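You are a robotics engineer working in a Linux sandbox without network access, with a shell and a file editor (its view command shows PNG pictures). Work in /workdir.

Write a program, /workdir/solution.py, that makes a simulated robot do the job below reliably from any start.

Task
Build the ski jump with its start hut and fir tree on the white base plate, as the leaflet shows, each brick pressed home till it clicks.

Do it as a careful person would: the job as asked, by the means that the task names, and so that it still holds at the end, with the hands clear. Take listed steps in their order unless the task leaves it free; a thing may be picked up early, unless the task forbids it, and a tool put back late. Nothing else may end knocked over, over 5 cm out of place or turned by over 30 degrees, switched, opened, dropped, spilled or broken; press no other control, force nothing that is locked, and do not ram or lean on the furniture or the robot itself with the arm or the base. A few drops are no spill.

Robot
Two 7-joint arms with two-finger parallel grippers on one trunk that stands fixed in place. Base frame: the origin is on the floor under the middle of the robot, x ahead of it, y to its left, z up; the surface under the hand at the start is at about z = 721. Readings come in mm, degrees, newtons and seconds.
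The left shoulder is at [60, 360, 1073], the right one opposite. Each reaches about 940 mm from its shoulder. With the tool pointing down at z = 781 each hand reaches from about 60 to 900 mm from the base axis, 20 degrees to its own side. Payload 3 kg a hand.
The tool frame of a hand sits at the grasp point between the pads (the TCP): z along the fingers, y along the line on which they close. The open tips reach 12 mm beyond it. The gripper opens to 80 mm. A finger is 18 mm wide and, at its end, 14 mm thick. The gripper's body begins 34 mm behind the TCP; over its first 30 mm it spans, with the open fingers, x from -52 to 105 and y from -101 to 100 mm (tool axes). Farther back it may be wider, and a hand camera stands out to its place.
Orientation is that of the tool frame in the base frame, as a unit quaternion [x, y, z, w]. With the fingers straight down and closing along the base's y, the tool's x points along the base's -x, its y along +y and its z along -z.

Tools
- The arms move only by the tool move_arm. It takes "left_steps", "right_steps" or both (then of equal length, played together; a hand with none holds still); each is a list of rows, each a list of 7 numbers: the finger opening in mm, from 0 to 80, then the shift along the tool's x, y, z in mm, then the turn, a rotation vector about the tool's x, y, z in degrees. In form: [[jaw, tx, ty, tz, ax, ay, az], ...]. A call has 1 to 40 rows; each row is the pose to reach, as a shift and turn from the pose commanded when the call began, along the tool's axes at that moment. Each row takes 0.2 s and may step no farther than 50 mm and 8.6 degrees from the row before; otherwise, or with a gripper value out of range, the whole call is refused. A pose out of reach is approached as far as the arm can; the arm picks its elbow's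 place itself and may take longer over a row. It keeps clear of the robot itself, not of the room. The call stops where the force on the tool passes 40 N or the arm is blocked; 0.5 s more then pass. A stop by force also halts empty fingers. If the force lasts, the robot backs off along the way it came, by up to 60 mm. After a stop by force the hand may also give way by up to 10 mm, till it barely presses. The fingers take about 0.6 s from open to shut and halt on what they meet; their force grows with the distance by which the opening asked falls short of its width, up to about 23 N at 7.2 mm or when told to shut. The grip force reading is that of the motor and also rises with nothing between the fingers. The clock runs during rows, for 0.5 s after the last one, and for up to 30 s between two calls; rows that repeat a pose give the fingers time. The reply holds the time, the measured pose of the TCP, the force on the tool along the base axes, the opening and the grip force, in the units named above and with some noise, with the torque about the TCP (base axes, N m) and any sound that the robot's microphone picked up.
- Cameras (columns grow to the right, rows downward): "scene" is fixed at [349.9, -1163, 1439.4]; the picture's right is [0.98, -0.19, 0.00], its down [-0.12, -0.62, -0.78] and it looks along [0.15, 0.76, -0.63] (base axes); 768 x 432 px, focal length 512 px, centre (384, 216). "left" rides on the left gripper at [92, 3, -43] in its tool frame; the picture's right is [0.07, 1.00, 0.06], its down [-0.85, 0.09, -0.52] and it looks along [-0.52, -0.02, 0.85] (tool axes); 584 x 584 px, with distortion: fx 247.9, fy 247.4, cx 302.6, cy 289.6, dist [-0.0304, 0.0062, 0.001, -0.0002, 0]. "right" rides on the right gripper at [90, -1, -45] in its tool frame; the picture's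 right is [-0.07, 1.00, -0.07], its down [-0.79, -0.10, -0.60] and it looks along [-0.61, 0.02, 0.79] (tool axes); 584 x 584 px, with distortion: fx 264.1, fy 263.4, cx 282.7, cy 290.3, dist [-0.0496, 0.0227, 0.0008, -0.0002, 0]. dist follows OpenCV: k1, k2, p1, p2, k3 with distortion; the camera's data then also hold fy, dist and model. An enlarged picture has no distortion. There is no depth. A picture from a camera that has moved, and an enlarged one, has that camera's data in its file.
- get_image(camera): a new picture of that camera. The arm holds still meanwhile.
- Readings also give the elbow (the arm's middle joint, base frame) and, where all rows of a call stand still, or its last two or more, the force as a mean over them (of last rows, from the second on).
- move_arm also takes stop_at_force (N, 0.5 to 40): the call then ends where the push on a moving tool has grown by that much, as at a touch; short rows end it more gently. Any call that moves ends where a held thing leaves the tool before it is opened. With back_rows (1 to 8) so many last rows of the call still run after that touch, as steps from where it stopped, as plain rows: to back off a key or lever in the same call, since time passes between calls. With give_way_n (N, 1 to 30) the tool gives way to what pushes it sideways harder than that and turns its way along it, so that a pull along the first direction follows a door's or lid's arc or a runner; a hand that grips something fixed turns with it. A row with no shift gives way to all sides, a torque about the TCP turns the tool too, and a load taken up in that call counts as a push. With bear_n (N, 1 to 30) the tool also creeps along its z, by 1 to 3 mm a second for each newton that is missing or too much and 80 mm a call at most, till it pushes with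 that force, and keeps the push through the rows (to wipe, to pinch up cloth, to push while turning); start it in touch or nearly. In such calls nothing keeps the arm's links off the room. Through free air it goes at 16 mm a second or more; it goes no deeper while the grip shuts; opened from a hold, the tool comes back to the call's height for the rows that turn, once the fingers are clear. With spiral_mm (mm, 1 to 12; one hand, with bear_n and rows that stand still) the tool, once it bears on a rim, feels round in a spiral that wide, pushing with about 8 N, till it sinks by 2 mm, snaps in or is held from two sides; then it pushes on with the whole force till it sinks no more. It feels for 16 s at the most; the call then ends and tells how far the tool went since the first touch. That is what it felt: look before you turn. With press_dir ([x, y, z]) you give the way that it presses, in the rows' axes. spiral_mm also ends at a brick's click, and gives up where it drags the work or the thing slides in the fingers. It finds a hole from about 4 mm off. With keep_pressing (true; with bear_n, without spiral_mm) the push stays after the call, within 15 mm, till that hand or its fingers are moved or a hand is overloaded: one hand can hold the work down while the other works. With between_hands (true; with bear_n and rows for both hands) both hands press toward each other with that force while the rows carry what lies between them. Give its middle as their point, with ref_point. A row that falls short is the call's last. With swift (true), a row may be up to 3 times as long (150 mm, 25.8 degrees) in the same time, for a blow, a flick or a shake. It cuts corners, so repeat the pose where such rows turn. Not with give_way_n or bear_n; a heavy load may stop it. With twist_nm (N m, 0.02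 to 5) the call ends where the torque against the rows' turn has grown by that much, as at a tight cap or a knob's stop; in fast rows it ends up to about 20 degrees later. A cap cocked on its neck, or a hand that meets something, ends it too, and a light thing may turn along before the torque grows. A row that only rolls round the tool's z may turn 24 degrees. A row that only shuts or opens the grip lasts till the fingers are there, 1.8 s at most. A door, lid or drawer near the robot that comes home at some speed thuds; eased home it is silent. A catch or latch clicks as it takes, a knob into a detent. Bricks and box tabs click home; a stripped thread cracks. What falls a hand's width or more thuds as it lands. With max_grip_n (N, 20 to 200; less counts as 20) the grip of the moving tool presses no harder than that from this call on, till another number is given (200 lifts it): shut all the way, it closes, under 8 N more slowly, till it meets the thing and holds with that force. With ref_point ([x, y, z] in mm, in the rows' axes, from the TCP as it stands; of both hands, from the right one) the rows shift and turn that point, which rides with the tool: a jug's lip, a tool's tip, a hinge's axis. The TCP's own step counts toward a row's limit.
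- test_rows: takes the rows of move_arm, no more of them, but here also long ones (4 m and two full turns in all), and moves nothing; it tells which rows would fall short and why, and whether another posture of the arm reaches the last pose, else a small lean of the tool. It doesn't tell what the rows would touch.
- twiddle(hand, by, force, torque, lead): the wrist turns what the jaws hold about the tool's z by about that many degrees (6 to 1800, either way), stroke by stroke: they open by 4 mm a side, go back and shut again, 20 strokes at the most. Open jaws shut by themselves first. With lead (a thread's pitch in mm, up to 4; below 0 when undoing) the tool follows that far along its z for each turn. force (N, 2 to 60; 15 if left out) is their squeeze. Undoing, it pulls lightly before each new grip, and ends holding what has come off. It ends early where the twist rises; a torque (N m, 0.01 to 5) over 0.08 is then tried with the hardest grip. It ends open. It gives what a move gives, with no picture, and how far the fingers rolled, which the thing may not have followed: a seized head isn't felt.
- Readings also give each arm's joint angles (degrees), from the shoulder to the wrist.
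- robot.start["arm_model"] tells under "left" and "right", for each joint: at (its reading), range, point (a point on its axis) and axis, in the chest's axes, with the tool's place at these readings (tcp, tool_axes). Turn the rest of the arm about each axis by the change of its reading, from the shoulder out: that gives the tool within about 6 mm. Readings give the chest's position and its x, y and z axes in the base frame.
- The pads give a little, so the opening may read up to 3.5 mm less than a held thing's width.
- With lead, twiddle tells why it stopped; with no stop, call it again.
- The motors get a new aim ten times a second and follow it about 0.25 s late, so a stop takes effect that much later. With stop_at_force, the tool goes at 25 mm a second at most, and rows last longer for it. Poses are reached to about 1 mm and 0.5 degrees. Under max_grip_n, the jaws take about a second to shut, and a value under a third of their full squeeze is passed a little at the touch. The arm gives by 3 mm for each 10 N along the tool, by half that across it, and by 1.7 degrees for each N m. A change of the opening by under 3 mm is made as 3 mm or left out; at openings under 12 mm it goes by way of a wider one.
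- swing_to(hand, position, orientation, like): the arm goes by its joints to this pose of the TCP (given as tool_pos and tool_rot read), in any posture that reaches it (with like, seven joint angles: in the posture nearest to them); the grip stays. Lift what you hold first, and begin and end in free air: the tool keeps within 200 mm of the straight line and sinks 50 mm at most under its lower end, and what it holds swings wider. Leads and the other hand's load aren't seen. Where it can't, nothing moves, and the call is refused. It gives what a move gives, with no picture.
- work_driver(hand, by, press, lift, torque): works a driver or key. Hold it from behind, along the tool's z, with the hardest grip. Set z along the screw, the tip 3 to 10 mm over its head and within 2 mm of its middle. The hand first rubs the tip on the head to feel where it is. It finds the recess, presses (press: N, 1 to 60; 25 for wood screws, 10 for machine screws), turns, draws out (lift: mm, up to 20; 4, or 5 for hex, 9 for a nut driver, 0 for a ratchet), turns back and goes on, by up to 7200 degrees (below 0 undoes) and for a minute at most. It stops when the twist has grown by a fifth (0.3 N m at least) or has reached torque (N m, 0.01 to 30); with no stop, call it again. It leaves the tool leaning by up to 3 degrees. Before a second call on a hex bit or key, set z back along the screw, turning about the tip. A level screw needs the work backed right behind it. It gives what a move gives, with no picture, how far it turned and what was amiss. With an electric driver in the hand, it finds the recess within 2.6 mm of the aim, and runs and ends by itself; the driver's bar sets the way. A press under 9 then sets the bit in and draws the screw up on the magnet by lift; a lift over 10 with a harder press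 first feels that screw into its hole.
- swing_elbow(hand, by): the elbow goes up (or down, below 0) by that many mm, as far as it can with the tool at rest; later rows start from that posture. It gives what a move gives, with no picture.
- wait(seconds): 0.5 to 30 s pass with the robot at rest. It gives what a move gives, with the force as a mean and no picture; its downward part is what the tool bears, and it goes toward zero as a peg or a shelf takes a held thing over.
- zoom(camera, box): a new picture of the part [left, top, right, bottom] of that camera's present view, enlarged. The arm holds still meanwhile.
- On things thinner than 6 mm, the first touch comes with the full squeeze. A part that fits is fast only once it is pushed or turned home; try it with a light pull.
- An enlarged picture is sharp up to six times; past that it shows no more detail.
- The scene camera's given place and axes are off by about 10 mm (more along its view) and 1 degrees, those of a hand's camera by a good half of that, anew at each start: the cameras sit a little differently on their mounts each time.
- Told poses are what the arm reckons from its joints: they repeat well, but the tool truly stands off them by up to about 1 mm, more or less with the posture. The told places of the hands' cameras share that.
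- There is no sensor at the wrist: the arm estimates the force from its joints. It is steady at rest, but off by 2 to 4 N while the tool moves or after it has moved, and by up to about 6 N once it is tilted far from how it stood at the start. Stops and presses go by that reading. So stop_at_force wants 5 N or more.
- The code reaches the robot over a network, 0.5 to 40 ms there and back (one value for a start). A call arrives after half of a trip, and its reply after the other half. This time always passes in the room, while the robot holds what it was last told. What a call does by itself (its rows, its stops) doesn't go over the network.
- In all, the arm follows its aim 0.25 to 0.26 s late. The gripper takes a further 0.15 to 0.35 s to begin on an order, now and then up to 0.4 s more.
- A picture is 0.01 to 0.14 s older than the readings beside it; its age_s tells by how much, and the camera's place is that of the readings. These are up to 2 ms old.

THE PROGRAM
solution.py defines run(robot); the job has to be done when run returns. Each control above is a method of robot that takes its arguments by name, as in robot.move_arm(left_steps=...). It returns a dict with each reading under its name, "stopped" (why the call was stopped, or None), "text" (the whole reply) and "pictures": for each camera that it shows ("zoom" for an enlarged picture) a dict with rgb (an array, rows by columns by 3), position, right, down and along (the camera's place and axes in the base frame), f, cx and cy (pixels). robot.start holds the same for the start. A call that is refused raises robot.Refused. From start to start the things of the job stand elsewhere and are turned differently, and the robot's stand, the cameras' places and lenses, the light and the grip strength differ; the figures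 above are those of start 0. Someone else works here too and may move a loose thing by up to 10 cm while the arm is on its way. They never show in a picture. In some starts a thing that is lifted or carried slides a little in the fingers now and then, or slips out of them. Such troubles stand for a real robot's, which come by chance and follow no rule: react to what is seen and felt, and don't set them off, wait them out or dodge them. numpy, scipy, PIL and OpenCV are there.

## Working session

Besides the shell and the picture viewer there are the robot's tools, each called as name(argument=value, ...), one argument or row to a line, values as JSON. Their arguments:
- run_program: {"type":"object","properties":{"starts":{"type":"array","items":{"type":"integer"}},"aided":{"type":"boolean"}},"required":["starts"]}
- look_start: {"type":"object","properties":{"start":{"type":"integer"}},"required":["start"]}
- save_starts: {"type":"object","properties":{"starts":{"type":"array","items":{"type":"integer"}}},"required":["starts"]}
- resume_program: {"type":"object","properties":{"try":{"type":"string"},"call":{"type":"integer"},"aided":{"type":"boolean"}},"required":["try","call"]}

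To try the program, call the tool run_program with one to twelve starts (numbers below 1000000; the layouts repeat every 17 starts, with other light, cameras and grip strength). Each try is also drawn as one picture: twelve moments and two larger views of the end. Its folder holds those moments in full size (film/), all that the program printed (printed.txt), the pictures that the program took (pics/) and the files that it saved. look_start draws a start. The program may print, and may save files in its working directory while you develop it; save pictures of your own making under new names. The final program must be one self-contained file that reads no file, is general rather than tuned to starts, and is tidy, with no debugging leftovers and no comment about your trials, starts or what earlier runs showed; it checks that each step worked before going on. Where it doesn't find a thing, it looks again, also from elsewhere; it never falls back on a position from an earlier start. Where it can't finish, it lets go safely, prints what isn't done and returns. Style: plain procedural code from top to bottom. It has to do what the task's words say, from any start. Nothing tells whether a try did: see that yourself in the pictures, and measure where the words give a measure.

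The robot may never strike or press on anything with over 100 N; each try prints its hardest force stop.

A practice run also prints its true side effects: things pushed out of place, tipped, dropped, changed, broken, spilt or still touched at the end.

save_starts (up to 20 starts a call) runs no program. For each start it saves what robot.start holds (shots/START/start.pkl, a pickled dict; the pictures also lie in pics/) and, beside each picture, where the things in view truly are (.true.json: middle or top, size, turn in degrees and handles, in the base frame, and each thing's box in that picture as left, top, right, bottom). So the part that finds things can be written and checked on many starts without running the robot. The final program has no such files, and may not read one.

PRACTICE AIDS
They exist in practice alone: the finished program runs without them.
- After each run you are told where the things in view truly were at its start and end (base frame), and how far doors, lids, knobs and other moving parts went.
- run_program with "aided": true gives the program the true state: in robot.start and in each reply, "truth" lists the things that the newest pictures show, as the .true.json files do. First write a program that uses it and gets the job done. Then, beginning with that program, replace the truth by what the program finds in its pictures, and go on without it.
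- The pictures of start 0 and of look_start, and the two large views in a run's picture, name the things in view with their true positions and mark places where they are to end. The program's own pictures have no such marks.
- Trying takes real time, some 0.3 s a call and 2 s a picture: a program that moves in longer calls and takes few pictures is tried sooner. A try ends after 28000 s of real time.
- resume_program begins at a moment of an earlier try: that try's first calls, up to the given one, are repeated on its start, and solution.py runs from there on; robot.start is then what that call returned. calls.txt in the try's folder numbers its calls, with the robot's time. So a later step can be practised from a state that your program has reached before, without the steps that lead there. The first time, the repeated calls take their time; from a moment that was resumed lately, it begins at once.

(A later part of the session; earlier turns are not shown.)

```bash
cd /workdir && sed -n 800,1200p solution.py
```

```text
                return True
    return False


def parts_left(job):
    return [step[:2] for step in STEPS[len(job["model"][1:]):]]


def is_phantom(job, view, piece):
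    """Whether the view shows edges of the model that the piece would have to hide."""
    _, share, n = fit([view], job["model"], job["plate"], UPRIGHT, (2, 1.2, 0.8, 0.6))
    _, rest_share, rest = fit([view], job["model"], job["plate"], UPRIGHT, (2, 1.2, 0.8, 0.6), parts_of([piece]))
    return n - rest > 15 and share * n - rest_share * rest > 0.7 * share * (n - rest)


def scan(job, plain_view, centre, half):
    """Brings the list of loose pieces up to date with what the view shows near the centre."""
    fixed = job["easel"] + [(shape, raised(T, 1)) for shape, T in model_parts(job)]
    view = dict(plain_view, screens=plain_view["screens"] + fixed)
    for old in list(job["loose"]):
        if on_show(view, old, [piece for piece in job["loose"] if piece is not old]):
            if fit([view], alone(old["kind"]), old["T"], UPRIGHT)[1] < 0.38:
                forget(job, old)
    wanted = [(job["hues"][part], part[1]) for part in parts_left(job)]
    for new in detect(view, np.r_[centre[:2], job["table"]], half + 40, wanted):
        rivals = [old for old in job["loose"] if overlap(new, old)]
        twins = [old for old in rivals if old["kind"] == new["kind"] and norm(old["T"] - new["T"], axis=0)[3] < 6]
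        if twins:
            old, yaw = twins[0], heading(twins[0]["T"][:, 0])
            yaw += wrap(heading(new["T"][:, 0]) - yaw, SHAPES[new["kind"]]["period"])
            old.update(T=level(*new["T"][:3, 3], yaw), weight=max(old["weight"], new["weight"]))
            old["tints"].append(new["tint"])
        elif (all(new["weight"] > old["weight"] for old in rivals) and skyline(shell(new, -4), fixed, 0).max() < 0
              and not is_phantom(job, plain_view, new)):
            for old in rivals:
                forget(job, old)
            job["loose"].append(dict(new, tints=[new["tint"]], fallen=False))


def forget(job, piece):
    job["loose"] = [other for other in job["loose"] if other is not piece]
    job["trail"].append((piece["kind"], piece["T"][:3, 3]))


def matches(job, colour, kind):
    """The loose pieces that are of this colour, when all of their kind share out the colours still needed."""
    colours = [c for c, k in parts_left(job) if k == kind]
    pieces = [piece for piece in job["loose"] if piece["kind"] == kind]
    gaps = np.array([[colour_gap(np.mean(piece["tints"]), job["hues"][c, kind]) - 0.001 * piece["weight"]
                      for piece in pieces] for c in colours])
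    return [pieces[k] for i, k in zip(*linear_sum_assignment(gaps)) if colours[i] == colour and gaps[i, k] < 0.2]


def missing(job, kinds):
    left = [part for part in parts_left(job) if part[1] in kinds]
    return [part for part in sorted(set(left)) if len(matches(job, *part)) < left.count(part)]


def learn_hues(job):
    """Notes the hues that the pieces have in this light."""
    for part, hue in job["hues"].items():
        tints = [tint for piece in matches(job, *part) for tint in piece["tints"]]
        if hue is not None and not missing(job, [part[1]]):
            job["hues"][part] = np.angle(np.sum(tints), deg=True)


def bodies(parts):
    """The parts without their studs."""
    return [(dict(shape, solids=shape["solids"][:1]), T) for shape, T in parts]


def sunk_in(piece, parts, slack):
    points = shell(piece, 0)
    return (depth_in(points + unit(middle_of(piece) - points) * min(slack, 8), bodies(parts)) > 0).mean() > slack / 30


def rests(job, piece, slack):
    """Whether the piece touches the table or other pieces, within the slack, and isn't sunk in model or leaflet."""
    underside = SHAPES[piece["kind"]]["size"] * circle(8) / 4
    points = np.vstack([shell(piece, 0), apply(piece["T"], underside)])
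    under = job["table"] - points[:, 2].min()
    touches = max(under, depth_in(points, model_parts(job) + parts_of(job["loose"])).max()) > -slack
    printed = depth_in(middle_of(piece)[None], job["easel"])[0] > 8
    return under < slack and touches and not printed and not sunk_in(piece, model_parts(job), slack)


def read_fallen(job, views, part, guess, reach):
    """The piece fitted to the views from a guess; its weight is 0 if it can't be what lies there."""
    hue, kind, model = job["hues"][part], part[1], model_parts(job)
    T = fit(views, alone(kind), guess, ANY, (reach, 0.7 * reach, 0.5 * reach), model)[0]
    T = fit(views, alone(kind), T, ANY, (1.2, 0.8), model)[0]
    score, weight = evidence(views, kind, T, model)
    piece = dict(kind=kind, T=T, score=score, weight=weight, fallen=True)
    piece["tints"] = [min((tint_of(view, piece) for view in views), key=lambda tint: colour_gap(tint, hue))]
    if weight > 0 and colour_gap(piece["tints"][0], hue) < 0.2 and rests(job, piece, 3):
        rivals = [evidence(views, other["kind"], other["T"], model)[1] for other in rivals_of(job, piece)]
        if weight > 1.15 * max(rivals, default=0):
            return piece
    return dict(piece, weight=0)


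def fallen_in(job, views, centre, part):
    """The best reading of a piece near the centre that lies on any face, leans or lies on other things."""
    hue, kind = job["hues"][part], part[1]
    shape, centre = SHAPES[kind], np.r_[centre[:2], job["table"]]
    rise = max(skyline(centre[None], model_parts(job), 60)[0] - centre[2], TALL + STUD_H)
    turns = [motion([0, 0, 0, tip, 0, 0]) @ level(z=-shape["size"][2] / 2, yaw=yaw)
             for tip in range(0, 181, 15) for yaw in range(0, shape["period"] if tip % 180 else 1, 90)]
    stances = [(kind, raised(T, -apply(T, shape["edges"][:, :3])[:, 2].min())) for T in turns]
    guesses = (guess for guess in propose(views, centre, 50, stances, 0.2, 3, rise, model_parts(job))
               if min(colour_gap(tint_of(view, guess), hue) for view in views) < 0.25 and rests(job, guess, 10))
    found = [read_fallen(job, views, part, guess["T"], reach) for guess in islice(guesses, 14) for reach in (2, 4)]
    middle, steps = level(z=shape["size"][2] / 2), np.diag([4, 4, 3, 18, 18, 10])
    jogs = [middle @ motion(jog) @ inv(middle) for jog in (*steps, *-steps, *180 * np.eye(6)[3:])]
    for count in (3, 1):
        found += [read_fallen(job, views, part, piece["T"] @ jog, 2)
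                  for piece in ranked(found)[:count] for jog in jogs if piece["weight"] > 0]
    return ranked([dict(score=0, weight=0), *found])[0]


def rivals_of(job, piece):
    return [other for other in job["loose"]
            if sunk_in(piece, parts_of([other]), 3) or sunk_in(other, parts_of([piece]), 3)]


def look_round(job, place, radius, far):
    """Three views of the place from different sides."""
    views = []
    for twist in (115, 0, -115) if twist_of(job["tool"]) > 0 else (-115, 0, 115):
        face(job, place, easy_side(place) + twist, -5, far=far)
        views.append(look(job, place + radius * circle(8)))
    return views


def examine(job, place, part):
    """Looks closely for a fallen piece at the place, and lists it if the views agree."""
    place = np.r_[place[:2], max(skyline(place[None], model_parts(job), 0)[0] - 15, job["table"] + 12)]
    views = look_round(job, place, 80, 215)
    piece = fallen_in(job, views, place, part)
    if piece["score"] < 0.56 or piece["weight"] < 16:
        return False
    for other in rivals_of(job, piece):
        forget(job, other)
    job["loose"].append(piece)
    return True


def find_fallen(job, centre, part):
    """Looks for a fallen piece in a wide field round the centre, then closely at the likeliest places."""
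    views = look_round(job, centre, 185, 340)
    hints = ranked(fallen_in(job, views, centre + at, part) for at in lattice([-90, 0, 90], [-90, 0, 90], [0]))
    return any(examine(job, middle_of(hint), part) for hint in hints[:3] if hint["score"] > 0.5)


def search(job, kinds, views):
    """Looks down on the table, from the likely places outward, till no piece of these kinds is missing."""
    grid = square(np.r_[job["plate"][:2, 3], job["table"]], 800, 20)
    spots = grid.reshape(-1, 3)
    unseen = 1.0 * (abs(norm(spots[:, :2] - SHOULDER[:2], axis=1) - 590) < 380) * (spots[:, 0] > 150)
    unseen[skyline(spots, job["easel"], 0) > 0] = 0
    last = [(200, place) for kind, place in job["trail"] if kind in kinds][-1:]
    for count in range(views):
        if not missing(job, kinds):
            return
        places = [job["plate"][:3, 3], *(piece["T"][:3, 3] for piece in job["loose"]), *(at for _, at in job["trail"])]
        likely = unseen * sum(odds * np.exp(-(norm((spots - place)[:, :2], axis=1) / 130) ** 2)
                              for odds, place in last + [(1, place) for place in places])
        spot = spots[ndimage.uniform_filter(likely.reshape(grid.shape[:2]), 11).argmax()]
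        out = (spot - SHOULDER) * [1, 1, 0]
        stand = SHOULDER * [1, 1, 0] + unit(out) * np.clip(norm(out) - 50, 320, 740) + Z * (job["table"] + 320)
        travel(job, hand_pose(stand, easy_side(spot) - 45 + 25 * (count % 3)), 80)
        view = look(job, spot + 175 * circle(8))
        scan(job, view, spot, 170)
        for at in spot + 90 * circle(4):
            if missing(job, kinds) and (count > 9 or len(kinds) == 1):
                scan(job, look(job, at + 110 * circle(8)), at, 100)
        for part in missing(job, kinds) if len(kinds) == 1 else ():
            if not (count == 0 and last and examine(job, last[0][1], part)):
                find_fallen(job, spot, part)
        covered = framed(view, pixels(view, spots[:, None] + 45 * circle(4) + 15 * Z)).all(1)
        unseen[covered & (abs(spots - spot).max(1) < (140 if len(kinds) == 1 else 190))] *= 0.03
        unseen[abs(spots - spot).max(1) < 110] *= 0.5


def locate_model(job, view, screens=()):
    """The pose of the plate, with what is built on it, as this view shows it; None if it isn't there."""
    guesses = [fit([view], job["model"], job["plate"], (0, 1, 2, 5), reaches, screens)[0]
               for reaches in ((2, 1.2, 0.8), (6, 4, 3, 2, 1.2, 0.8))]
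    T, score, n = best_of(fit([view], job["model"], guess, ANY, (0.8, 0.5, 0.4), screens) for guess in guesses)
    one_stud_off = [fit([view], job["model"], T @ level(*by), UPRIGHT, [0.4], screens) for by in PITCH * circle(4)]
    lead = n * (score - 0.25) - max(count * (share - 0.25) for _, share, count in one_stud_off)
    if score < 0.42 or lead < -5:
        return None
    job["plate"] = level(*T[:3, 3], heading(T[:, 0]))
    return T


def find_model(job):
    """Looks for the plate from higher up, as it may have been moved; False if it isn't found."""
    last = job["plate"]
    for twist in (0, -70, 70):
        face(job, last[:3, 3] + 110 * Z, easy_side(last[:3, 3]) + twist, 10)
        view = look(job, last[:3, 3] + 210 * circle(8))
        fits = [fit([view], job["model"], turned_like(guess["T"], last), UPRIGHT)
                for guess in propose([view], last[:3, 3], 130, [("base plate", np.eye(4))], 0.05, 12)]
        T, score, _ = best_of(fits + [(last, 0, 0)])
        if score > 0.45:
            job["plate"] = T
            return True
    return False


# ---------------------------------------------------------------- taking a piece

def seat_of(step):
    """A step's piece as it is to sit, in the plate's frame."""
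    _, _, i, j, plates, yaw = step
    return level(PITCH * (i - 6), PITCH * (j - 4), FLAT * (plates + 1), yaw)


def building_grips(job, step, spare):
    """The grips with which a piece can be set in: (cost, tool in the piece's frame, width)."""
    shape, seat = SHAPES[step[1]], job["plate"] @ seat_of(step)
    height, grips = shape["size"][2], []
    tips = {"tile": [2.8], "slope": [6.9, 11.9]}.get(shape["form"], [1.4] if height < TALL else [8.4, 11.9])
    for side in (0, 90, 180, 270):
        width = shape["size"][0 if side % 180 else 1]
        if width < 20 or (shape["form"] == "slope" and side % 180):
            continue
        cam = raised(seat, 26) @ hand_pose([0, 0, TIP + tips[0]], side) @ job["mount"] @ job["fix"]
        seen = seen_edges(model_parts(job), cam[:3, 3])[:, :3]
        seen = seen[framed(job["lens"], pixels(dict(job["lens"], cam=cam), seen))]
        for tip in tips:
            for shift in (0, 4, -4):
                G = level(yaw=side) @ hand_pose([shift, 0, TIP + tip], 0)
                points = np.vstack([hand_points(job, width), hand_points(job, width + 8)])
                slack = STUD_H - tip + 0.5 if shape["form"] == "tile" else -1
                if clearance(points, seat @ G, obstacles(job, spare), 2) > -slack and strain_of(seat @ G) < 1:
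                    cost = 1500 / (len(seen) + 1) + strain_of(seat @ G) + abs(shift) / 4 + (tip - tips[0]) / 4
                    grips.append((cost + width / 100, G, width))
    return grips


def room_for(job, piece, T, width, span):
    """A safe opening for the hand at T round this piece, and a cost for how tight it is; None if there is none."""
    things = obstacles(job, piece)
    if clearance(hand_points(job, width), T, things, 1) > 0.5 and forearm_clear(T, things):
        for spare, margin, cost in ((14, 5, 0), (10, 2.5, 0.3), (6, 1.5, 0.8)):
            if span + spare <= 80 and clearance(hand_points(job, span + spare), T, things, margin) > margin / 2:
                return span + spare, cost
    return None


def direct_grasps(job, piece, at, grips):
    """Ways to take the piece, lying at the pose `at`, in one of the building grips."""
    grasps = []
    for turn in range(0, 360, SHAPES[piece["kind"]]["period"]):
        for cost, G, width in grips:
            T = at @ level(yaw=turn) @ G
            room = strain_of(T) < 1 and room_for(job, piece, T, width, width)
            if room:
                cost += room[1] + strain_of(T) + abs(twist_of(T) - 60) / 400
                grasps.append(dict(piece=piece, G=inv(at) @ T, held=inv(G), width=width, jaw=room[0], cost=cost))
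    return grasps


def release_pose(job, held, most=90):
    """The hand's pose over a surface at z = 0 in which the held piece is let go most upright, and its cost."""
    tilts = np.arange(-7 * most // 10, most)
    ups = np.c_[np.sin(np.radians(tilts)), 0 * tilts, -np.cos(np.radians(tilts))]
    foot = (shell(held, 0) @ ups.T).min(0)
    fall = np.maximum(foot + 1 - (hand_points(job, 40) @ ups.T).min(0), 0)
    lean = np.degrees(np.arccos(np.clip(ups @ held["T"][:3, 2], -1, 1)))
    size = SHAPES[held["kind"]]["size"]
    tipping = heading([size[abs(held["T"][1, :2]).argmin()], size[2]])
    falls_back = lean > (83 + tipping if tipping > 15 else 75)
    cost = lean / 57 + (lean > 0.6 * tipping) / 2 + fall / 10 + 10 * falls_back + abs(tilts) / 1000
    return hand_pose([0, 0, (fall - foot)[cost.argmin()]], 0, tilts[cost.argmin()]), cost.min()


def rough_grasps(job, piece):
    """Ways to get hold of a piece however it lies, also aslant and askew; first those that best stand it up."""
    shape, at, middle = SHAPES[piece["kind"]], piece["T"], middle_of(piece)
    if shape["form"] == "round" and abs(at[2, 2]) < 0.98:
        at = at @ level(yaw=heading(at[2]))
    points, hand, grasps = shell(piece, 0), hand_points(job, 40), []
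    body = bodies(parts_of([piece]))
    for k, way in product(range(3), (1, -1)):
        across = way * at[:3, k]
        if abs(across[2]) > 0.5:
            continue
        ahead = unit(np.cross(across, Z))
        frame = pose(middle, np.c_[ahead, across, np.cross(ahead, across)])
        length, width, _ = np.ptp(apply(inv(frame), points), axis=0)
        end = max(length / 2 - 9, 5)
        for tilt, shift, rise in product(TILTS, (0, end, -end), (1.5, 4, 7, 10, 14, 20, 27, 35)):
            T = frame @ hand_pose([shift, 0, 0], 0, tilt) @ level(z=-8)
            tip = apply(T, lattice([-9, 9], [0], [TIP]))[:, 2].min()
            T[:3, 3] += frame[:3, 2] * (max(points[:, 2].min(), job["table"]) + rise - tip) / frame[2, 2]
            pads = [lattice([-8, -4, 0, 4, 8], [y], np.linspace(-4, 11, 6)) for y in (width / 2 - 1, 1 - width / 2)]
            touch = min((depth_in(apply(T, pad), body) > 0).mean() for pad in pads)
            held = dict(piece, T=inv(T) @ piece["T"])
            if touch < 0.09 or apply(T, hand)[:, 2].min() < job["table"] + 1 or shell(held, 0)[:, 2].min() < -30:
                continue
            cost = 4 * release_pose(job, held)[1] + abs(tilt) / 40 + abs(shift) / 30 + width / 100 - touch
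            cost += shape["form"] == "slope" and k != 1
            for skew in (0, 15, -15, 30, -30):
                turned = frame @ level(shift, yaw=skew) @ level(-shift) @ inv(frame) @ T
                slant = np.tan(np.radians(abs(skew)))
                span = width * np.hypot(1, slant) + 30 * slant
                if strain_of(turned) < 1 and not (skew and abs(shift) + slant * width / 2 > length / 2 - 4):
                    grasps.append(dict(piece=piece, G=inv(piece["T"]) @ turned, held=held["T"], width=width, jaw=span,
                                       cost=cost + strain_of(turned) + abs(skew) / 15))
    rooms = ((grasp, room_for(job, piece, piece["T"] @ grasp["G"], grasp["width"], grasp["jaw"]))
             for grasp in cheapest(grasps))
    return list(islice((dict(grasp, jaw=room[0], cost=grasp["cost"] + room[1]) for grasp, room in rooms if room), 60))


def cheapest(grasps):
    return sorted(grasps, key=lambda grasp: grasp["cost"])


def best_grasp(job, grasps):
    """The cheapest grasp that the arm can reach; each earlier try at much the same one counts against it."""
    for grasp in grasps:
        grasp["T"] = grasp["piece"]["T"] @ grasp["G"]
        grasp["cost"] += sum(norm(vec(inv(T) @ grasp["T"])) < 14 for T in job["tried"])
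    for _ in range(2):
        best = next((grasp for grasp in cheapest(grasps)[:40] if can_reach(job, grasp["T"])), None)
        if best or not grasps or not right_elbow(job, 15):
            return best
    return None


def let_go(job, aim, lift=0):
    """Takes the load off the hand, back to the line of that aim, opens it a little and lifts it off."""
    job["held"] = None
    move(job, [raised(aim, miss_of(job, aim)[2] + lift)])
    move(job, [job["aim"]], job["reply"]["right_opening"] + 9, hold=1)
    move(job, [raised(job["aim"], 40)], stride=15)


def look_closely(job, piece):
    """Measures the piece under the hand anew, unless it is hidden; False if it is gone or lies on another face."""
    kind, before = piece["kind"], piece["T"]
    view = look(job, middle_of(piece) + 75 * circle(8))
    scan(job, view, before[:3, 3], 75)
    if not any(other is piece for other in job["loose"]):
        return False
    free = ANY if piece["fallen"] else (0, 1, 2, 5)
    at, score, shown = fit([view], alone(kind), piece["T"], free, screens=obstacles(job, piece), trust=0.7)
    if shown < 40:
        return True
    overturned = at @ motion([0, 0, SHAPES[kind]["size"][2], 180, 0, 0])
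    weight, doubt = (evidence([view], kind, T, obstacles(job, piece))[1] for T in (at, overturned))
    if score > 0.45 if piece["fallen"] else score > 0.55 and weight > doubt:
        piece["T"] = at
        return True
    forget(job, piece)
    if score > 0.45:
        gaps = {part: colour_gap(np.mean(piece["tints"]), hue) for part, hue in job["hues"].items() if part[1] == kind}
        examine(job, middle_of(piece), min(gaps, key=gaps.get))
    return False


def take(job, grasp):
    """Grips the piece and lifts it; False if it has moved or isn't held."""
    piece, before = grasp["piece"], grasp["piece"]["T"]
    T, points = grasp["T"], hand_points(job, grasp["jaw"])
    job["tried"].append(T)
    up = unit(Z - T[2, 1] * T[:3, 1])
    back = max(job["table"] + 56, shell(piece, 0)[:, 2].max() + 13) - apply(T, TIP * Z)[2] + 9 * abs(T[2, 0])
    if not travel(job, level(*up * back) @ T, grasp["jaw"]) or not look_closely(job, piece):
        return False
    T = piece["T"] @ grasp["G"]
    if norm(vec(inv(before) @ piece["T"])) > 8 or clearance(points, T, obstacles(job, piece), 0.5) < 0:
        return False
    way = [level(*up * height) @ T for height in (back - 4, 3, 1, 0)]
    if not move(job, way, stride=5, hold=1, stop_at_force=8):
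        move(job, way[:1])
        return False
    sag = -miss_of(job, T)[2]
    if sag > 0.6:
        move(job, [raised(T, 0.7 * sag)], hold=1)
    shut = move(job, [job["aim"]], 0, hold=1)
    forget(job, piece)
    if not shut or abs(job["reply"]["right_opening"] - grasp["width"]) > 5:
        move(job, [job["aim"]], grasp["jaw"], hold=1)
        move(job, way[:1], stride=15)
        return False
    short = vec(inv(job["tool"]) @ T)
    job["held"] = dict(piece, T=level(short[0], 0, short[2]) @ grasp["held"], width=grasp["width"])
    return move(job, [level(*up * 8) @ T, way[0]], stride=25)


def find_in_hand(job):
    """Measures how the piece lies in the fingers; False if it isn't seen there."""
    held, fits = job["held"], []
    view = look(job, apply(job["tool"], np.vstack([shell(held, 7) + rise * Z for rise in (-5, 5)])), margin=-0.5)
    last, parts = view["tool"] @ held["T"], alone(held["kind"])
    guesses = [raised(last, -slide) for slide in (0, 5, 10, 15, 20, -4)]
```

```bash
cd /workdir && sed -n 1200,1600p solution.py
```

```text
    guesses = [raised(last, -slide) for slide in (0, 5, 10, 15, 20, -4)]
    guesses += [view["tool"] @ motion([x, 0, z, 0, turn, 0]) @ held["T"]
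                for x, z, turn in ((5, 0, 0), (-5, 0, 0), (0, 7, 0), (0, 2, 12), (0, 2, -12))]
    for guess in guesses:
        T, score, _ = fit([view], parts, fit([view], parts, guess, ANY, (3, 2, 1.2, 0.8))[0], ANY, (0.8, 0.5, 0.4))
        fits.append((T, score - max(0, apart(T, last) - 2) / 100))
        if fits[-1][1] > 0.65:
            break
    T, score = best_of(fits)
    if held["kind"] == "tile" and apart(T, last) < 3.5:
        T, score, _ = fit([view], parts, last, ANY, (2, 1.2, 0.8, 0.5, 0.4), trust=1)
    if score > 0.4:
        held["T"] = inv(view["tool"]) @ T
    return score > 0.4


def free_spots(job, piece, near, shunned=()):
    """Open places for the piece, among the things that were seen on the table; the best first."""
    spots = square(np.r_[job["plate"][:2, 3], job["table"]], 500, 15).reshape(-1, 3)
    spots = spots[abs(norm(spots[:, :2] - SHOULDER[:2], axis=1) - 550) < 190]
    inside = np.array([cv2.pointPolygonTest(job["ground"], (spot[0], spot[1]), True) for spot in spots])
    spots, inside = spots[inside > 15], inside[inside > 15]
    room = sum(skyline(spots, obstacles(job), margin) < 0 for margin in range(20, 75, 5))
    merit, best = room + np.minimum(inside, 50) / 50 - norm(spots - near, axis=1) / 150, []
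    if piece["fallen"]:
        merit += sum(skyline(spots, fixtures(job), margin) < 0 for margin in range(60, 180, 15))
    merit -= sum(30 * (norm((spots - place)[:, :2], axis=1) < 190) for place in shunned)
    for k in np.argsort(-merit):
        if room[k] and len(best) < 30 and all(norm(spots[k] - other) > 35 for other in best):
            best.append(spots[k])
    return best


def way_to_put(job, spots, release, points, grips):
    """Where the hand can take that pose, if possible so that the piece can then be had in one of the grips."""
    held, best = job["held"], None
    for spot in spots:
        choices = [best] if best else []
        for yaw in range(0, 360, 30):
            T = level(*spot, yaw) @ release
            at = level(*(T @ held["T"])[:2, 3], spot[2], heading((T @ held["T"])[:, 0]))
            if strain_of(T) < 0.8 and clearance(points, T, obstacles(job), 6) > 3:
                cost = min([grasp["cost"] for grasp in direct_grasps(job, held, at, grips)] + [9])
                cost += 10 * max(0, unit(SHOULDER - spot)[:2] @ T[:2, 2]) + 8 * (not forearm_clear(T, obstacles(job)))
                choices.append(dict(T=T, at=at, cost=cost + abs(twist_of(T) - twist_of(job["tool"])) / 500))
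        best = next((way for way in cheapest(choices) if way is best or can_reach(job, way["T"])), None)
        if best and best["cost"] < min([grip[0] for grip in grips] + [9]) + 1:
            break
    return best


def put_down(job, grips=(), shunned=()):
    """Sets the held piece on an open place, as upright as there is room for."""
    held = job["held"]
    for _ in range(3):
        points, planned = hand_points(job, job["reply"]["right_opening"] + 10, held), held["T"]
        spots = free_spots(job, held, job["tool"][:3, 3], shunned)[:10]
        ways = (way_to_put(job, spots, release_pose(job, held, most)[0], points, grips) for most in (90, 52, 44, 30, 5))
        best = next(filter(None, ways), None)
        if not best or not travel(job, raised(best["T"], 52)):
            return
        T, at = best["T"], best["at"]
        find_in_hand(job)
        view = look(job, at[:3, 3] + 75 * circle(8))
        view["screens"].append((SHAPES[held["kind"]], view["tool"] @ held["T"]))
        scan(job, view, at[:3, 3], 60)
        if apart(planned, held["T"]) < 5 and clearance(points, T, obstacles(job), 3) > 0:
            move(job, [raised(T, height) for height in (8, 6, 4, 2.5, 1.5, 0.5)], stride=5, stop_at_force=6)
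            if job["held"]:
                let_go(job, job["aim"])
                job["trail"].append((held["kind"], at[:3, 3]))
                if (T @ held["T"])[2, 2] > 0.96:
                    job["loose"].append(dict(held, T=at, fallen=False))
            return


def way_to_drag(job, piece):
    """A pose of the shut fingers on the piece's top, and the stages of a free way toward an open place; or None."""
    body, hand, others = shell(piece, 0), hand_points(job, 0), obstacles(job, piece)
    top = np.r_[middle_of(piece)[:2], body[:, 2].max()]
    inward = unit((SHOULDER - top) * [1, 1, 0]) * max(0, SHAPES[piece["kind"]]["size"][1] / 2 - np.ptp(body[:, 2]) - 3)
    touches = [hand_pose(top + inward, side, tilt) @ level(9 * np.sign(tilt), 0, -TIP)
               for tilt in TILTS for side in range(0, 360, 15)]
    touches = sorted((T for T in touches if strain_of(T) < 1), key=strain_of)
    for spot in free_spots(job, piece, top):
        stages = [level(*far * unit(spot[:2] - top[:2])) for far in range(0, 51, 10)]
        if skyline(np.vstack([apply(stage, body) for stage in stages[1:]]), others, 2).max() < 0:
            for T in touches:
                way = [stage @ T for stage in stages]
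                if all(clearance(hand, at, others, 3) > 8 and forearm_clear(at, others) for at in way):
                    if can_reach(job, T):
                        return T, stages
    return None


def drag(job, piece, T, stages):
    """Draws the piece over the table, with the shut fingers resting on it."""
    if travel(job, raised(T, 45), 80) and look_closely(job, piece):
        move(job, [job["aim"]], 0)
        move(job, [raised(T, 5), raised(T, -7)], stride=3, stop_at_force=6)
        move(job, [stage @ raised(job["tool"], -1.5) for stage in stages], stride=5)
        piece["T"] = level(*miss_of(job, T)[:2]) @ piece["T"]
        move(job, [raised(job["aim"], 45)], stride=15)
        move(job, [job["aim"]], 80)
        look_closely(job, piece)


def fetch(job, step):
    """Gets the step's piece into the hand in a building grip, or does one thing that leads there."""
    pieces = matches(job, *step[:2])
    pieces = [piece for piece in pieces if piece["fallen"]] or pieces
    grips = building_grips(job, step, pieces[0] if pieces[0]["fallen"] else None)
    grasp = best_grasp(job, [grasp for piece in pieces if piece["T"][2, 2] > 0.995
                             for grasp in direct_grasps(job, piece, piece["T"], grips)])
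    if grasp:
        return take(job, grasp)
    crowded = pieces[0]["T"] if grips else job["plate"] @ seat_of(step)
    for piece in sorted(job["loose"], key=lambda other: norm((other["T"] - crowded)[:2, 3])):
        grasp = norm((piece["T"] - crowded)[:2, 3]) < 160 and best_grasp(job, rough_grasps(job, piece))
        if grasp:
            if take(job, grasp):
                wanted = piece is pieces[0] and grips
                put_down(job, grips if wanted else (), () if wanted else [crowded[:3, 3]])
            break
        way = piece is pieces[0] and grips and way_to_drag(job, piece)
        if way:
            drag(job, piece, *way)
            break
    return False


# ---------------------------------------------------------------- setting a piece in

def plate_outline(job):
    return apply(job["plate"], lattice([-100, 0, 100], [-68, 0, 68], [10]))


def stud_count(shape):
    """How many studs a piece covers."""
    return round(np.prod(shape["size"][:2]) / PITCH ** 2)


def engage(job, target, clear):
    """Dabs the held piece down from that height till it sinks onto its studs instead of resting on their tops."""
    held = job["held"]
    aim = T = target @ inv(held["T"])
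    for limit in (3.6, 3.6, 5.2):
        aim = nudged(aim, -0.5 * miss_of(job, T) * [1, 1, 0, 1, 1, 1])
        move(job, [raised(aim, height) for height in (clear, clear, 4.5, 3.5, 2.2, 0.8)])
        if job["held"] and miss_of(job, T)[2] < limit:
            return True
        if not job["held"] or not find_in_hand(job):
            return False
        if apart(target, T @ held["T"]) > 1.3:
            off = miss_of(job, target @ inv(held["T"]))
            return norm(off[:2]) < 1.5 and off[2] < 3.6
    return False


def click_due(job):
    return job["clicks"] < job["goal"]


def press(job, T, rest, most):
    """Pushes down toward T, free of side load, till all has clicked or the force is that much over the rest."""
    most = min(most, 35 - rest[2])
    while miss_of(job, T)[2] > (-1.5 if click_due(job) else 2) and not job["reply"]["stopped"]:
        load = job["force"] - rest
        if load[2] > most - 1 or job["aim"][2, 3] < T[2, 3] - 13:
            break
        move(job, [level(*load[:2] / 8, -min(1.8, (most + 1 - load[2]) / 3)) @ job["aim"]])


def set_in(job, step):
    """Brings the held piece over its studs and presses it on. Tells whether it was left there."""
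    shape, held, seat = SHAPES[step[1]], job["held"], seat_of(step)
    gripped, clear = held["T"], 5.4 + seat[2, 3] / 150
    around = apply(seat, circle(4) * (shape["size"] / 2 + 3))
    beside = skyline(around, job["model"], 0) > seat[2, 3] + STUD_H + 1
    away = -2 * beside @ circle(4)
    for offset in [0 * X, 0 * X, 0 * X, *(0.7 * circle(4))]:
        hover = raised(job["plate"] @ seat @ inv(held["T"]), 28)
        near = norm(miss_of(job, hover)[:2]) < 5
        if not (move(job, [hover], stride=12, hold=2) if near else travel(job, hover)):
            return False
        view = look(job, np.vstack([plate_outline(job), apply(job["plate"], around)]))
        plate = locate_model(job, view, [(shape, view["tool"] @ held["T"])])
        if plate is None:
            if find_model(job) and job["held"]:
                continue
            return False
        if not find_in_hand(job):
            return False
        target = plate @ level(*offset) @ seat
        T = target @ inv(held["T"])
        slack = clearance(hand_points(job, job["reply"]["right_opening"] + 2), T, model_parts(job), 0)
        if slack < -2.2 or T[2, 2] > -0.96 or apart(gripped, held["T"]) > 12:
            return False
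        shifts = away + 26 * Z, away + 7 * Z, away + clear * Z, away + clear * Z, clear * Z
        way = [target @ level(*shift) @ inv(held["T"]) for shift in shifts]
        arrived = move(job, way, stride=5, hold=2, stop_at_force=9)
        rest = job["force"]
        if arrived and engage(job, target, clear):
            T, aim = target @ inv(held["T"]), job["aim"]
            job["goal"] = max(job["goal"], job["clicks"] + (miss_of(job, T)[2] > 2))
            # A wide piece is only started here, and pressed home in its middle afterwards.
            most = 4 + 5 * stud_count(shape) if held["width"] < 60 else 7
            press(job, T, rest, min(most, job["reply"]["right_grasp_force"] + 1))
            if miss_of(job, T)[2] < (3.6 if stud_count(shape) > 2 else 2.5) or not click_due(job):
                let_go(job, aim, max(0, 1 - slack - miss_of(job, T)[2]))
                return True
        if not job["held"] or not move(job, [job["tool"], raised(job["tool"], 3)]):
            return False
    return False


def pressing_spots(step):
    """Where the shut fingers can press on a step's piece: for each spot, their poses in the plate's frame."""
    shape, seat = SHAPES[step[1]], seat_of(step)
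    if shape["form"] == "tile":
        return [[seat @ hand_pose([0, -shift, FLAT], side, tilt) @ level(9 * np.sign(tilt), 0, -TIP)
                 for shift, tilt in ((0, 30), (2, 16), (2, -16), (4, 0)) for side in (90, 270)]]
    on_studs = [seat @ hand_pose(shape["studs"].mean(0), side) @ level(shift, 0, -TIP)
                for shift in (0, 3, -3) for side in (0, 90, 180, 270)]
    if shape["form"] != "slope":
        return [on_studs]
    middle = skyline(np.zeros((1, 3)), alone(step[1]), 0)[0] * Z
    return [[seat @ hand_pose(middle + [8.2, 0, TIP], side) for side in (0, 180)], on_studs]


def pressing_pose(job, step, spot):
    """The handiest free pose of the spot, on top of whatever is built over it; None if there is none."""
    hand, choices = hand_points(job, 0), []
    others = [part for part in obstacles(job) if apart(part[1], job["plate"] @ seat_of(step)) > 1]
    for G in spot:
        tips = apply(job["plate"] @ G, hand[hand[:, 2] > TIP - 1])
        covers = skyline(tips, others, 1.5) - tips[:, 2]
        lift = max(0, covers.max())
        T = job["plate"] @ raised(G, lift)
        steady = lift == 0 or np.mean(covers > lift - STUD_H - 1) > 0.45
        if steady and strain_of(T) < 1 and clearance(hand, T, others, 1.5) > -0.1 and forearm_clear(T, others):
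            cost = lift + norm((G - spot[0])[:3, 3]) + abs(twist_of(T) - twist_of(job["tool"])) / 90
            choices.append(dict(G=raised(G, lift), cost=cost))
    return cheapest(choices)[0]["G"] if choices else None


def press_on(job, G, most):
    """Presses with the shut fingers at this pose in the plate's frame. Tells how far over it they ended, or None."""
    for _ in range(3):
        expected = job["plate"] @ G
        if not travel(job, raised(expected, 25), 0):
            break
        if locate_model(job, look(job, np.vstack([plate_outline(job), expected[:3, 3]]))) is None:
            find_model(job)
        elif apart(expected, job["plate"] @ G) < 4:
            T = job["plate"] @ G
            move(job, [raised(T, 22), raised(T, 6)], stride=5, hold=1, stop_at_force=8)
            press(job, T, job["force"], most)
            over = miss_of(job, T)[2]
            move(job, [raised(T, over), raised(T, over + 25)], stride=10)
            return over
    return None


def feel_height(job):
    """Corrects the camera's height on the hand, which views tell poorly, by a light touch on the plate's studs."""
    over = press_on(job, hand_pose([0, 0, FLAT + STUD_H + TIP], 270), 8)
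    if over is not None and abs(over) < 3.5:
        job.update(plate=raised(job["plate"], over), table=job["table"] + over,
                   fix=inv(job["mount"]) @ level(z=-over) @ job["mount"] @ job["fix"])


def press_home(job, steps):
    """Presses on these pieces, the newest first, till no click is due.

    Spots on an overhang come last and get less force, as a press there can lever the deck off its studs.
    """
    footing, pressed = [part for part in job["model"] if part[1][2, 3] == FLAT], []
    spots = [(skyline(spot[0][None, :3, 3], footing, 0)[0] < 0, step, spot)
             for step in reversed(steps) for spot in pressing_spots(step)]
    for overhangs, step, spot in sorted(spots, key=lambda entry: entry[0]):
        G, studs = pressing_pose(job, step, spot), stud_count(SHAPES[step[1]])
        if G is not None and all(norm(G[:3, 3] - place) > 6 for place in pressed):
            pressed.append(G[:3, 3])
            press_on(job, G, 8 + 3 * studs if overhangs else min(10 + 5 * studs, 34))
            if not click_due(job):
                break
    if clearance(hand_points(job, 60), job["aim"], obstacles(job), 3) > 3:
        move(job, [job["aim"]], 60, hold=1)


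def seated(job, step):
    """How far the worst corner of the newest piece stands off its seat; None if it isn't seen there."""
    seat = seat_of(step)
    corners = lattice([-0.5, 0.5], [-0.5, 0.5], [0, 1]) * SHAPES[step[1]]["size"]
    view = look(job, np.vstack([plate_outline(job), apply(job["plate"] @ seat, 1.3 * corners)]))
    plate = locate_model(job, view)
    if plate is None:
        return None
    T, score, _ = best_of(fit([view], alone(step[1]), plate @ raised(seat, rise), ANY, (1.5, 1, 0.6, 0.5),
                              model_parts(job)[:-1]) for rise in (0.3, 3))
    return abs(apply(inv(plate @ seat) @ T, corners) - corners).max() if score > 0.4 else None


def make_fast(job, step):
    """Checks that the newest piece sits in its place, and presses on it and its neighbours till all have clicked."""
    built = STEPS[:len(job["model"]) - 1]
    near = [other for other in built if norm((seat_of(other) - seat_of(step))[:2, 3]) < 50]
    sits, rounds = False, 0
    for twist in (70, -70, 0, 110, -110, 35):
        off = seated(job, step)
        if off is None or off > 6:
            find_model(job)
            place = apply(job["plate"], seat_of(step)[:3, 3])
            face(job, place, easy_side(place) + twist)
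            continue
        sits = off < 2.5
        if (sits and rounds > 1) if click_due(job) else (sits or rounds):
            return True
        press_home(job, built if rounds else near)
        rounds += 1
    job["trail"].append((step[1], apply(job["plate"], seat_of(step)[:3, 3])))
    return sits or not click_due(job)


def build_step(job, step):
    """Finds the step's piece and builds it in, starting over where something goes wrong."""
    job.update(tried=[], goal=job["clicks"] + 1)
    for _ in range(24):
        if job["held"]:
            put_down(job)
            continue
        if missing(job, [step[1]]):
            find_model(job)
            search(job, [step[1]], 16)
        if not matches(job, *step[:2]):
            return False
        right_elbow(job, 55)
        if fetch(job, step) and set_in(job, step):
            job["model"].append((SHAPES[step[1]], seat_of(step)))
            if make_fast(job, step):
                return True
            job["model"].pop()
    return False


def build(job):
    left = measured(job["reply"], "left")
    park = [raised(left, max(0, SHOULDER[2] - left[2, 3])), hand_pose([400, -SHOULDER[1], SHOULDER[2]], 180)]
    job["robot"].move_arm(left_steps=rows_for(left, park, 80, 45))

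    if not any(find_plate(job) and find_leaflet(job) and calibrate(job) and find_leaflet(job) for _ in range(3)):
        print("The base plate or the leaflet wasn't found.")
        return
    feel_height(job)
    search(job, KINDS, 24)
    learn_hues(job)
    seen = [piece["T"][:3, 3] for piece in job["loose"]] + [*plate_outline(job), job["easel"][0][1][:3, 3]]
    job["ground"] = cv2.convexHull(np.float32(seen)[:, :2].copy())

    for step in STEPS:
        if not build_step(job, step):
            return
    job["goal"] = len(STEPS)
    for _ in range(2):
        if click_due(job):
            press_home(job, STEPS)


def run(robot):
    start = robot.start
    job = dict(robot=robot, reply=start, tool=measured(start), aim=measured(start), jaw=80, held=None,
               clicks=0, goal=1, lens=start["pictures"]["right"], fix=np.eye(4), table=ROUGH_TABLE,
               model=[], easel=[], loose=[], trail=[], tried=[])
    job["mount"] = inv(job["tool"]) @ told_camera(job["lens"])
    job["hues"] = {step[:2]: HUES.get(step[0]) for step in STEPS}
    try:
        build(job)
    except robot.Refused as refusal:
        print("A call was refused:", refusal)

    if job["held"]:
        put_down(job)
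    if job["held"]:
        move(job, [raised(job["tool"], job["table"] - job["tool"][2, 3])], stride=5, stop_at_force=6)
        let_go(job, job["aim"])
    move(job, [raised(job["tool"], max(0, job["table"] + 300 - job["tool"][2, 3]))], hold=2)
    if parts_left(job):
        print("Not built in:", ", ".join(" ".join(part) for part in parts_left(job)))
    elif click_due(job):
        print("All pieces are in place, but not every one was heard to click home.")
    else:
        print("The ski jump, the start hut and the fir tree are built.")
```

```bash
cd /workdir && cat > dev/lint.py <<'EOF'
import ast, builtins, symtable, sys
src = open('/workdir/solution.py').read()
tree = ast.parse(src)
top = symtable.symtable(src, 'solution.py', 'exec')
defined = {s.get_name() for s in top.get_symbols() if s.is_assigned() or s.is_imported() or s.is_namespace()}
loads = {n.id for n in ast.walk(tree) if isinstance(n, ast.Name) and isinstance(n.ctx, ast.Load)}
print('unused globals:', sorted(defined - loads))
def walk(t):
    for s in t.get_symbols():
        if s.is_global() and s.is_referenced() and s.get_name() not in defined and not hasattr(builtins, s.get_name()):
            print('undefined', t.get_name(), s.get_name())
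    for c in t.get_children(): walk(c)
walk(top)
for f in ast.walk(tree):
    if isinstance(f, ast.FunctionDef):
        st = {n.id for n in ast.walk(f) if isinstance(n, ast.Name) and isinstance(n.ctx, ast.Store)} | {a.arg for a in f.args.args}
        ld = {n.id for n in ast.walk(f) if isinstance(n, ast.Name) and isinstance(n.ctx, ast.Load)}
        if st - ld - {'_'}: print('unused in', f.name, st - ld - {'_'})
print('long lines', [i + 1 for i, l in enumerate(src.split('\n')) if len(l) > 120])
EOF
python dev/lint.py; grep -n -i -E 'open\(|pickle|truth|imwrite|\.save|print\(' solution.py; md5sum solution.py; cp -r src bak/src_044; cp solution.py bak/solution_final_044.py
```

```text
unused globals: ['run']
unused in propose {'total'}
long lines []
1552:        print("The base plate or the leaflet wasn't found.")
1579:        print("A call was refused:", refusal)
1588:        print("Not built in:", ", ".join(" ".join(part) for part in parts_left(job)))
1590:        print("All pieces are in place, but not every one was heard to click home.")
1592:        print("The ski jump, the start hut and the fir tree are built.")
5843d6328bc1f65974b5ecb73abc6912  solution.py
```

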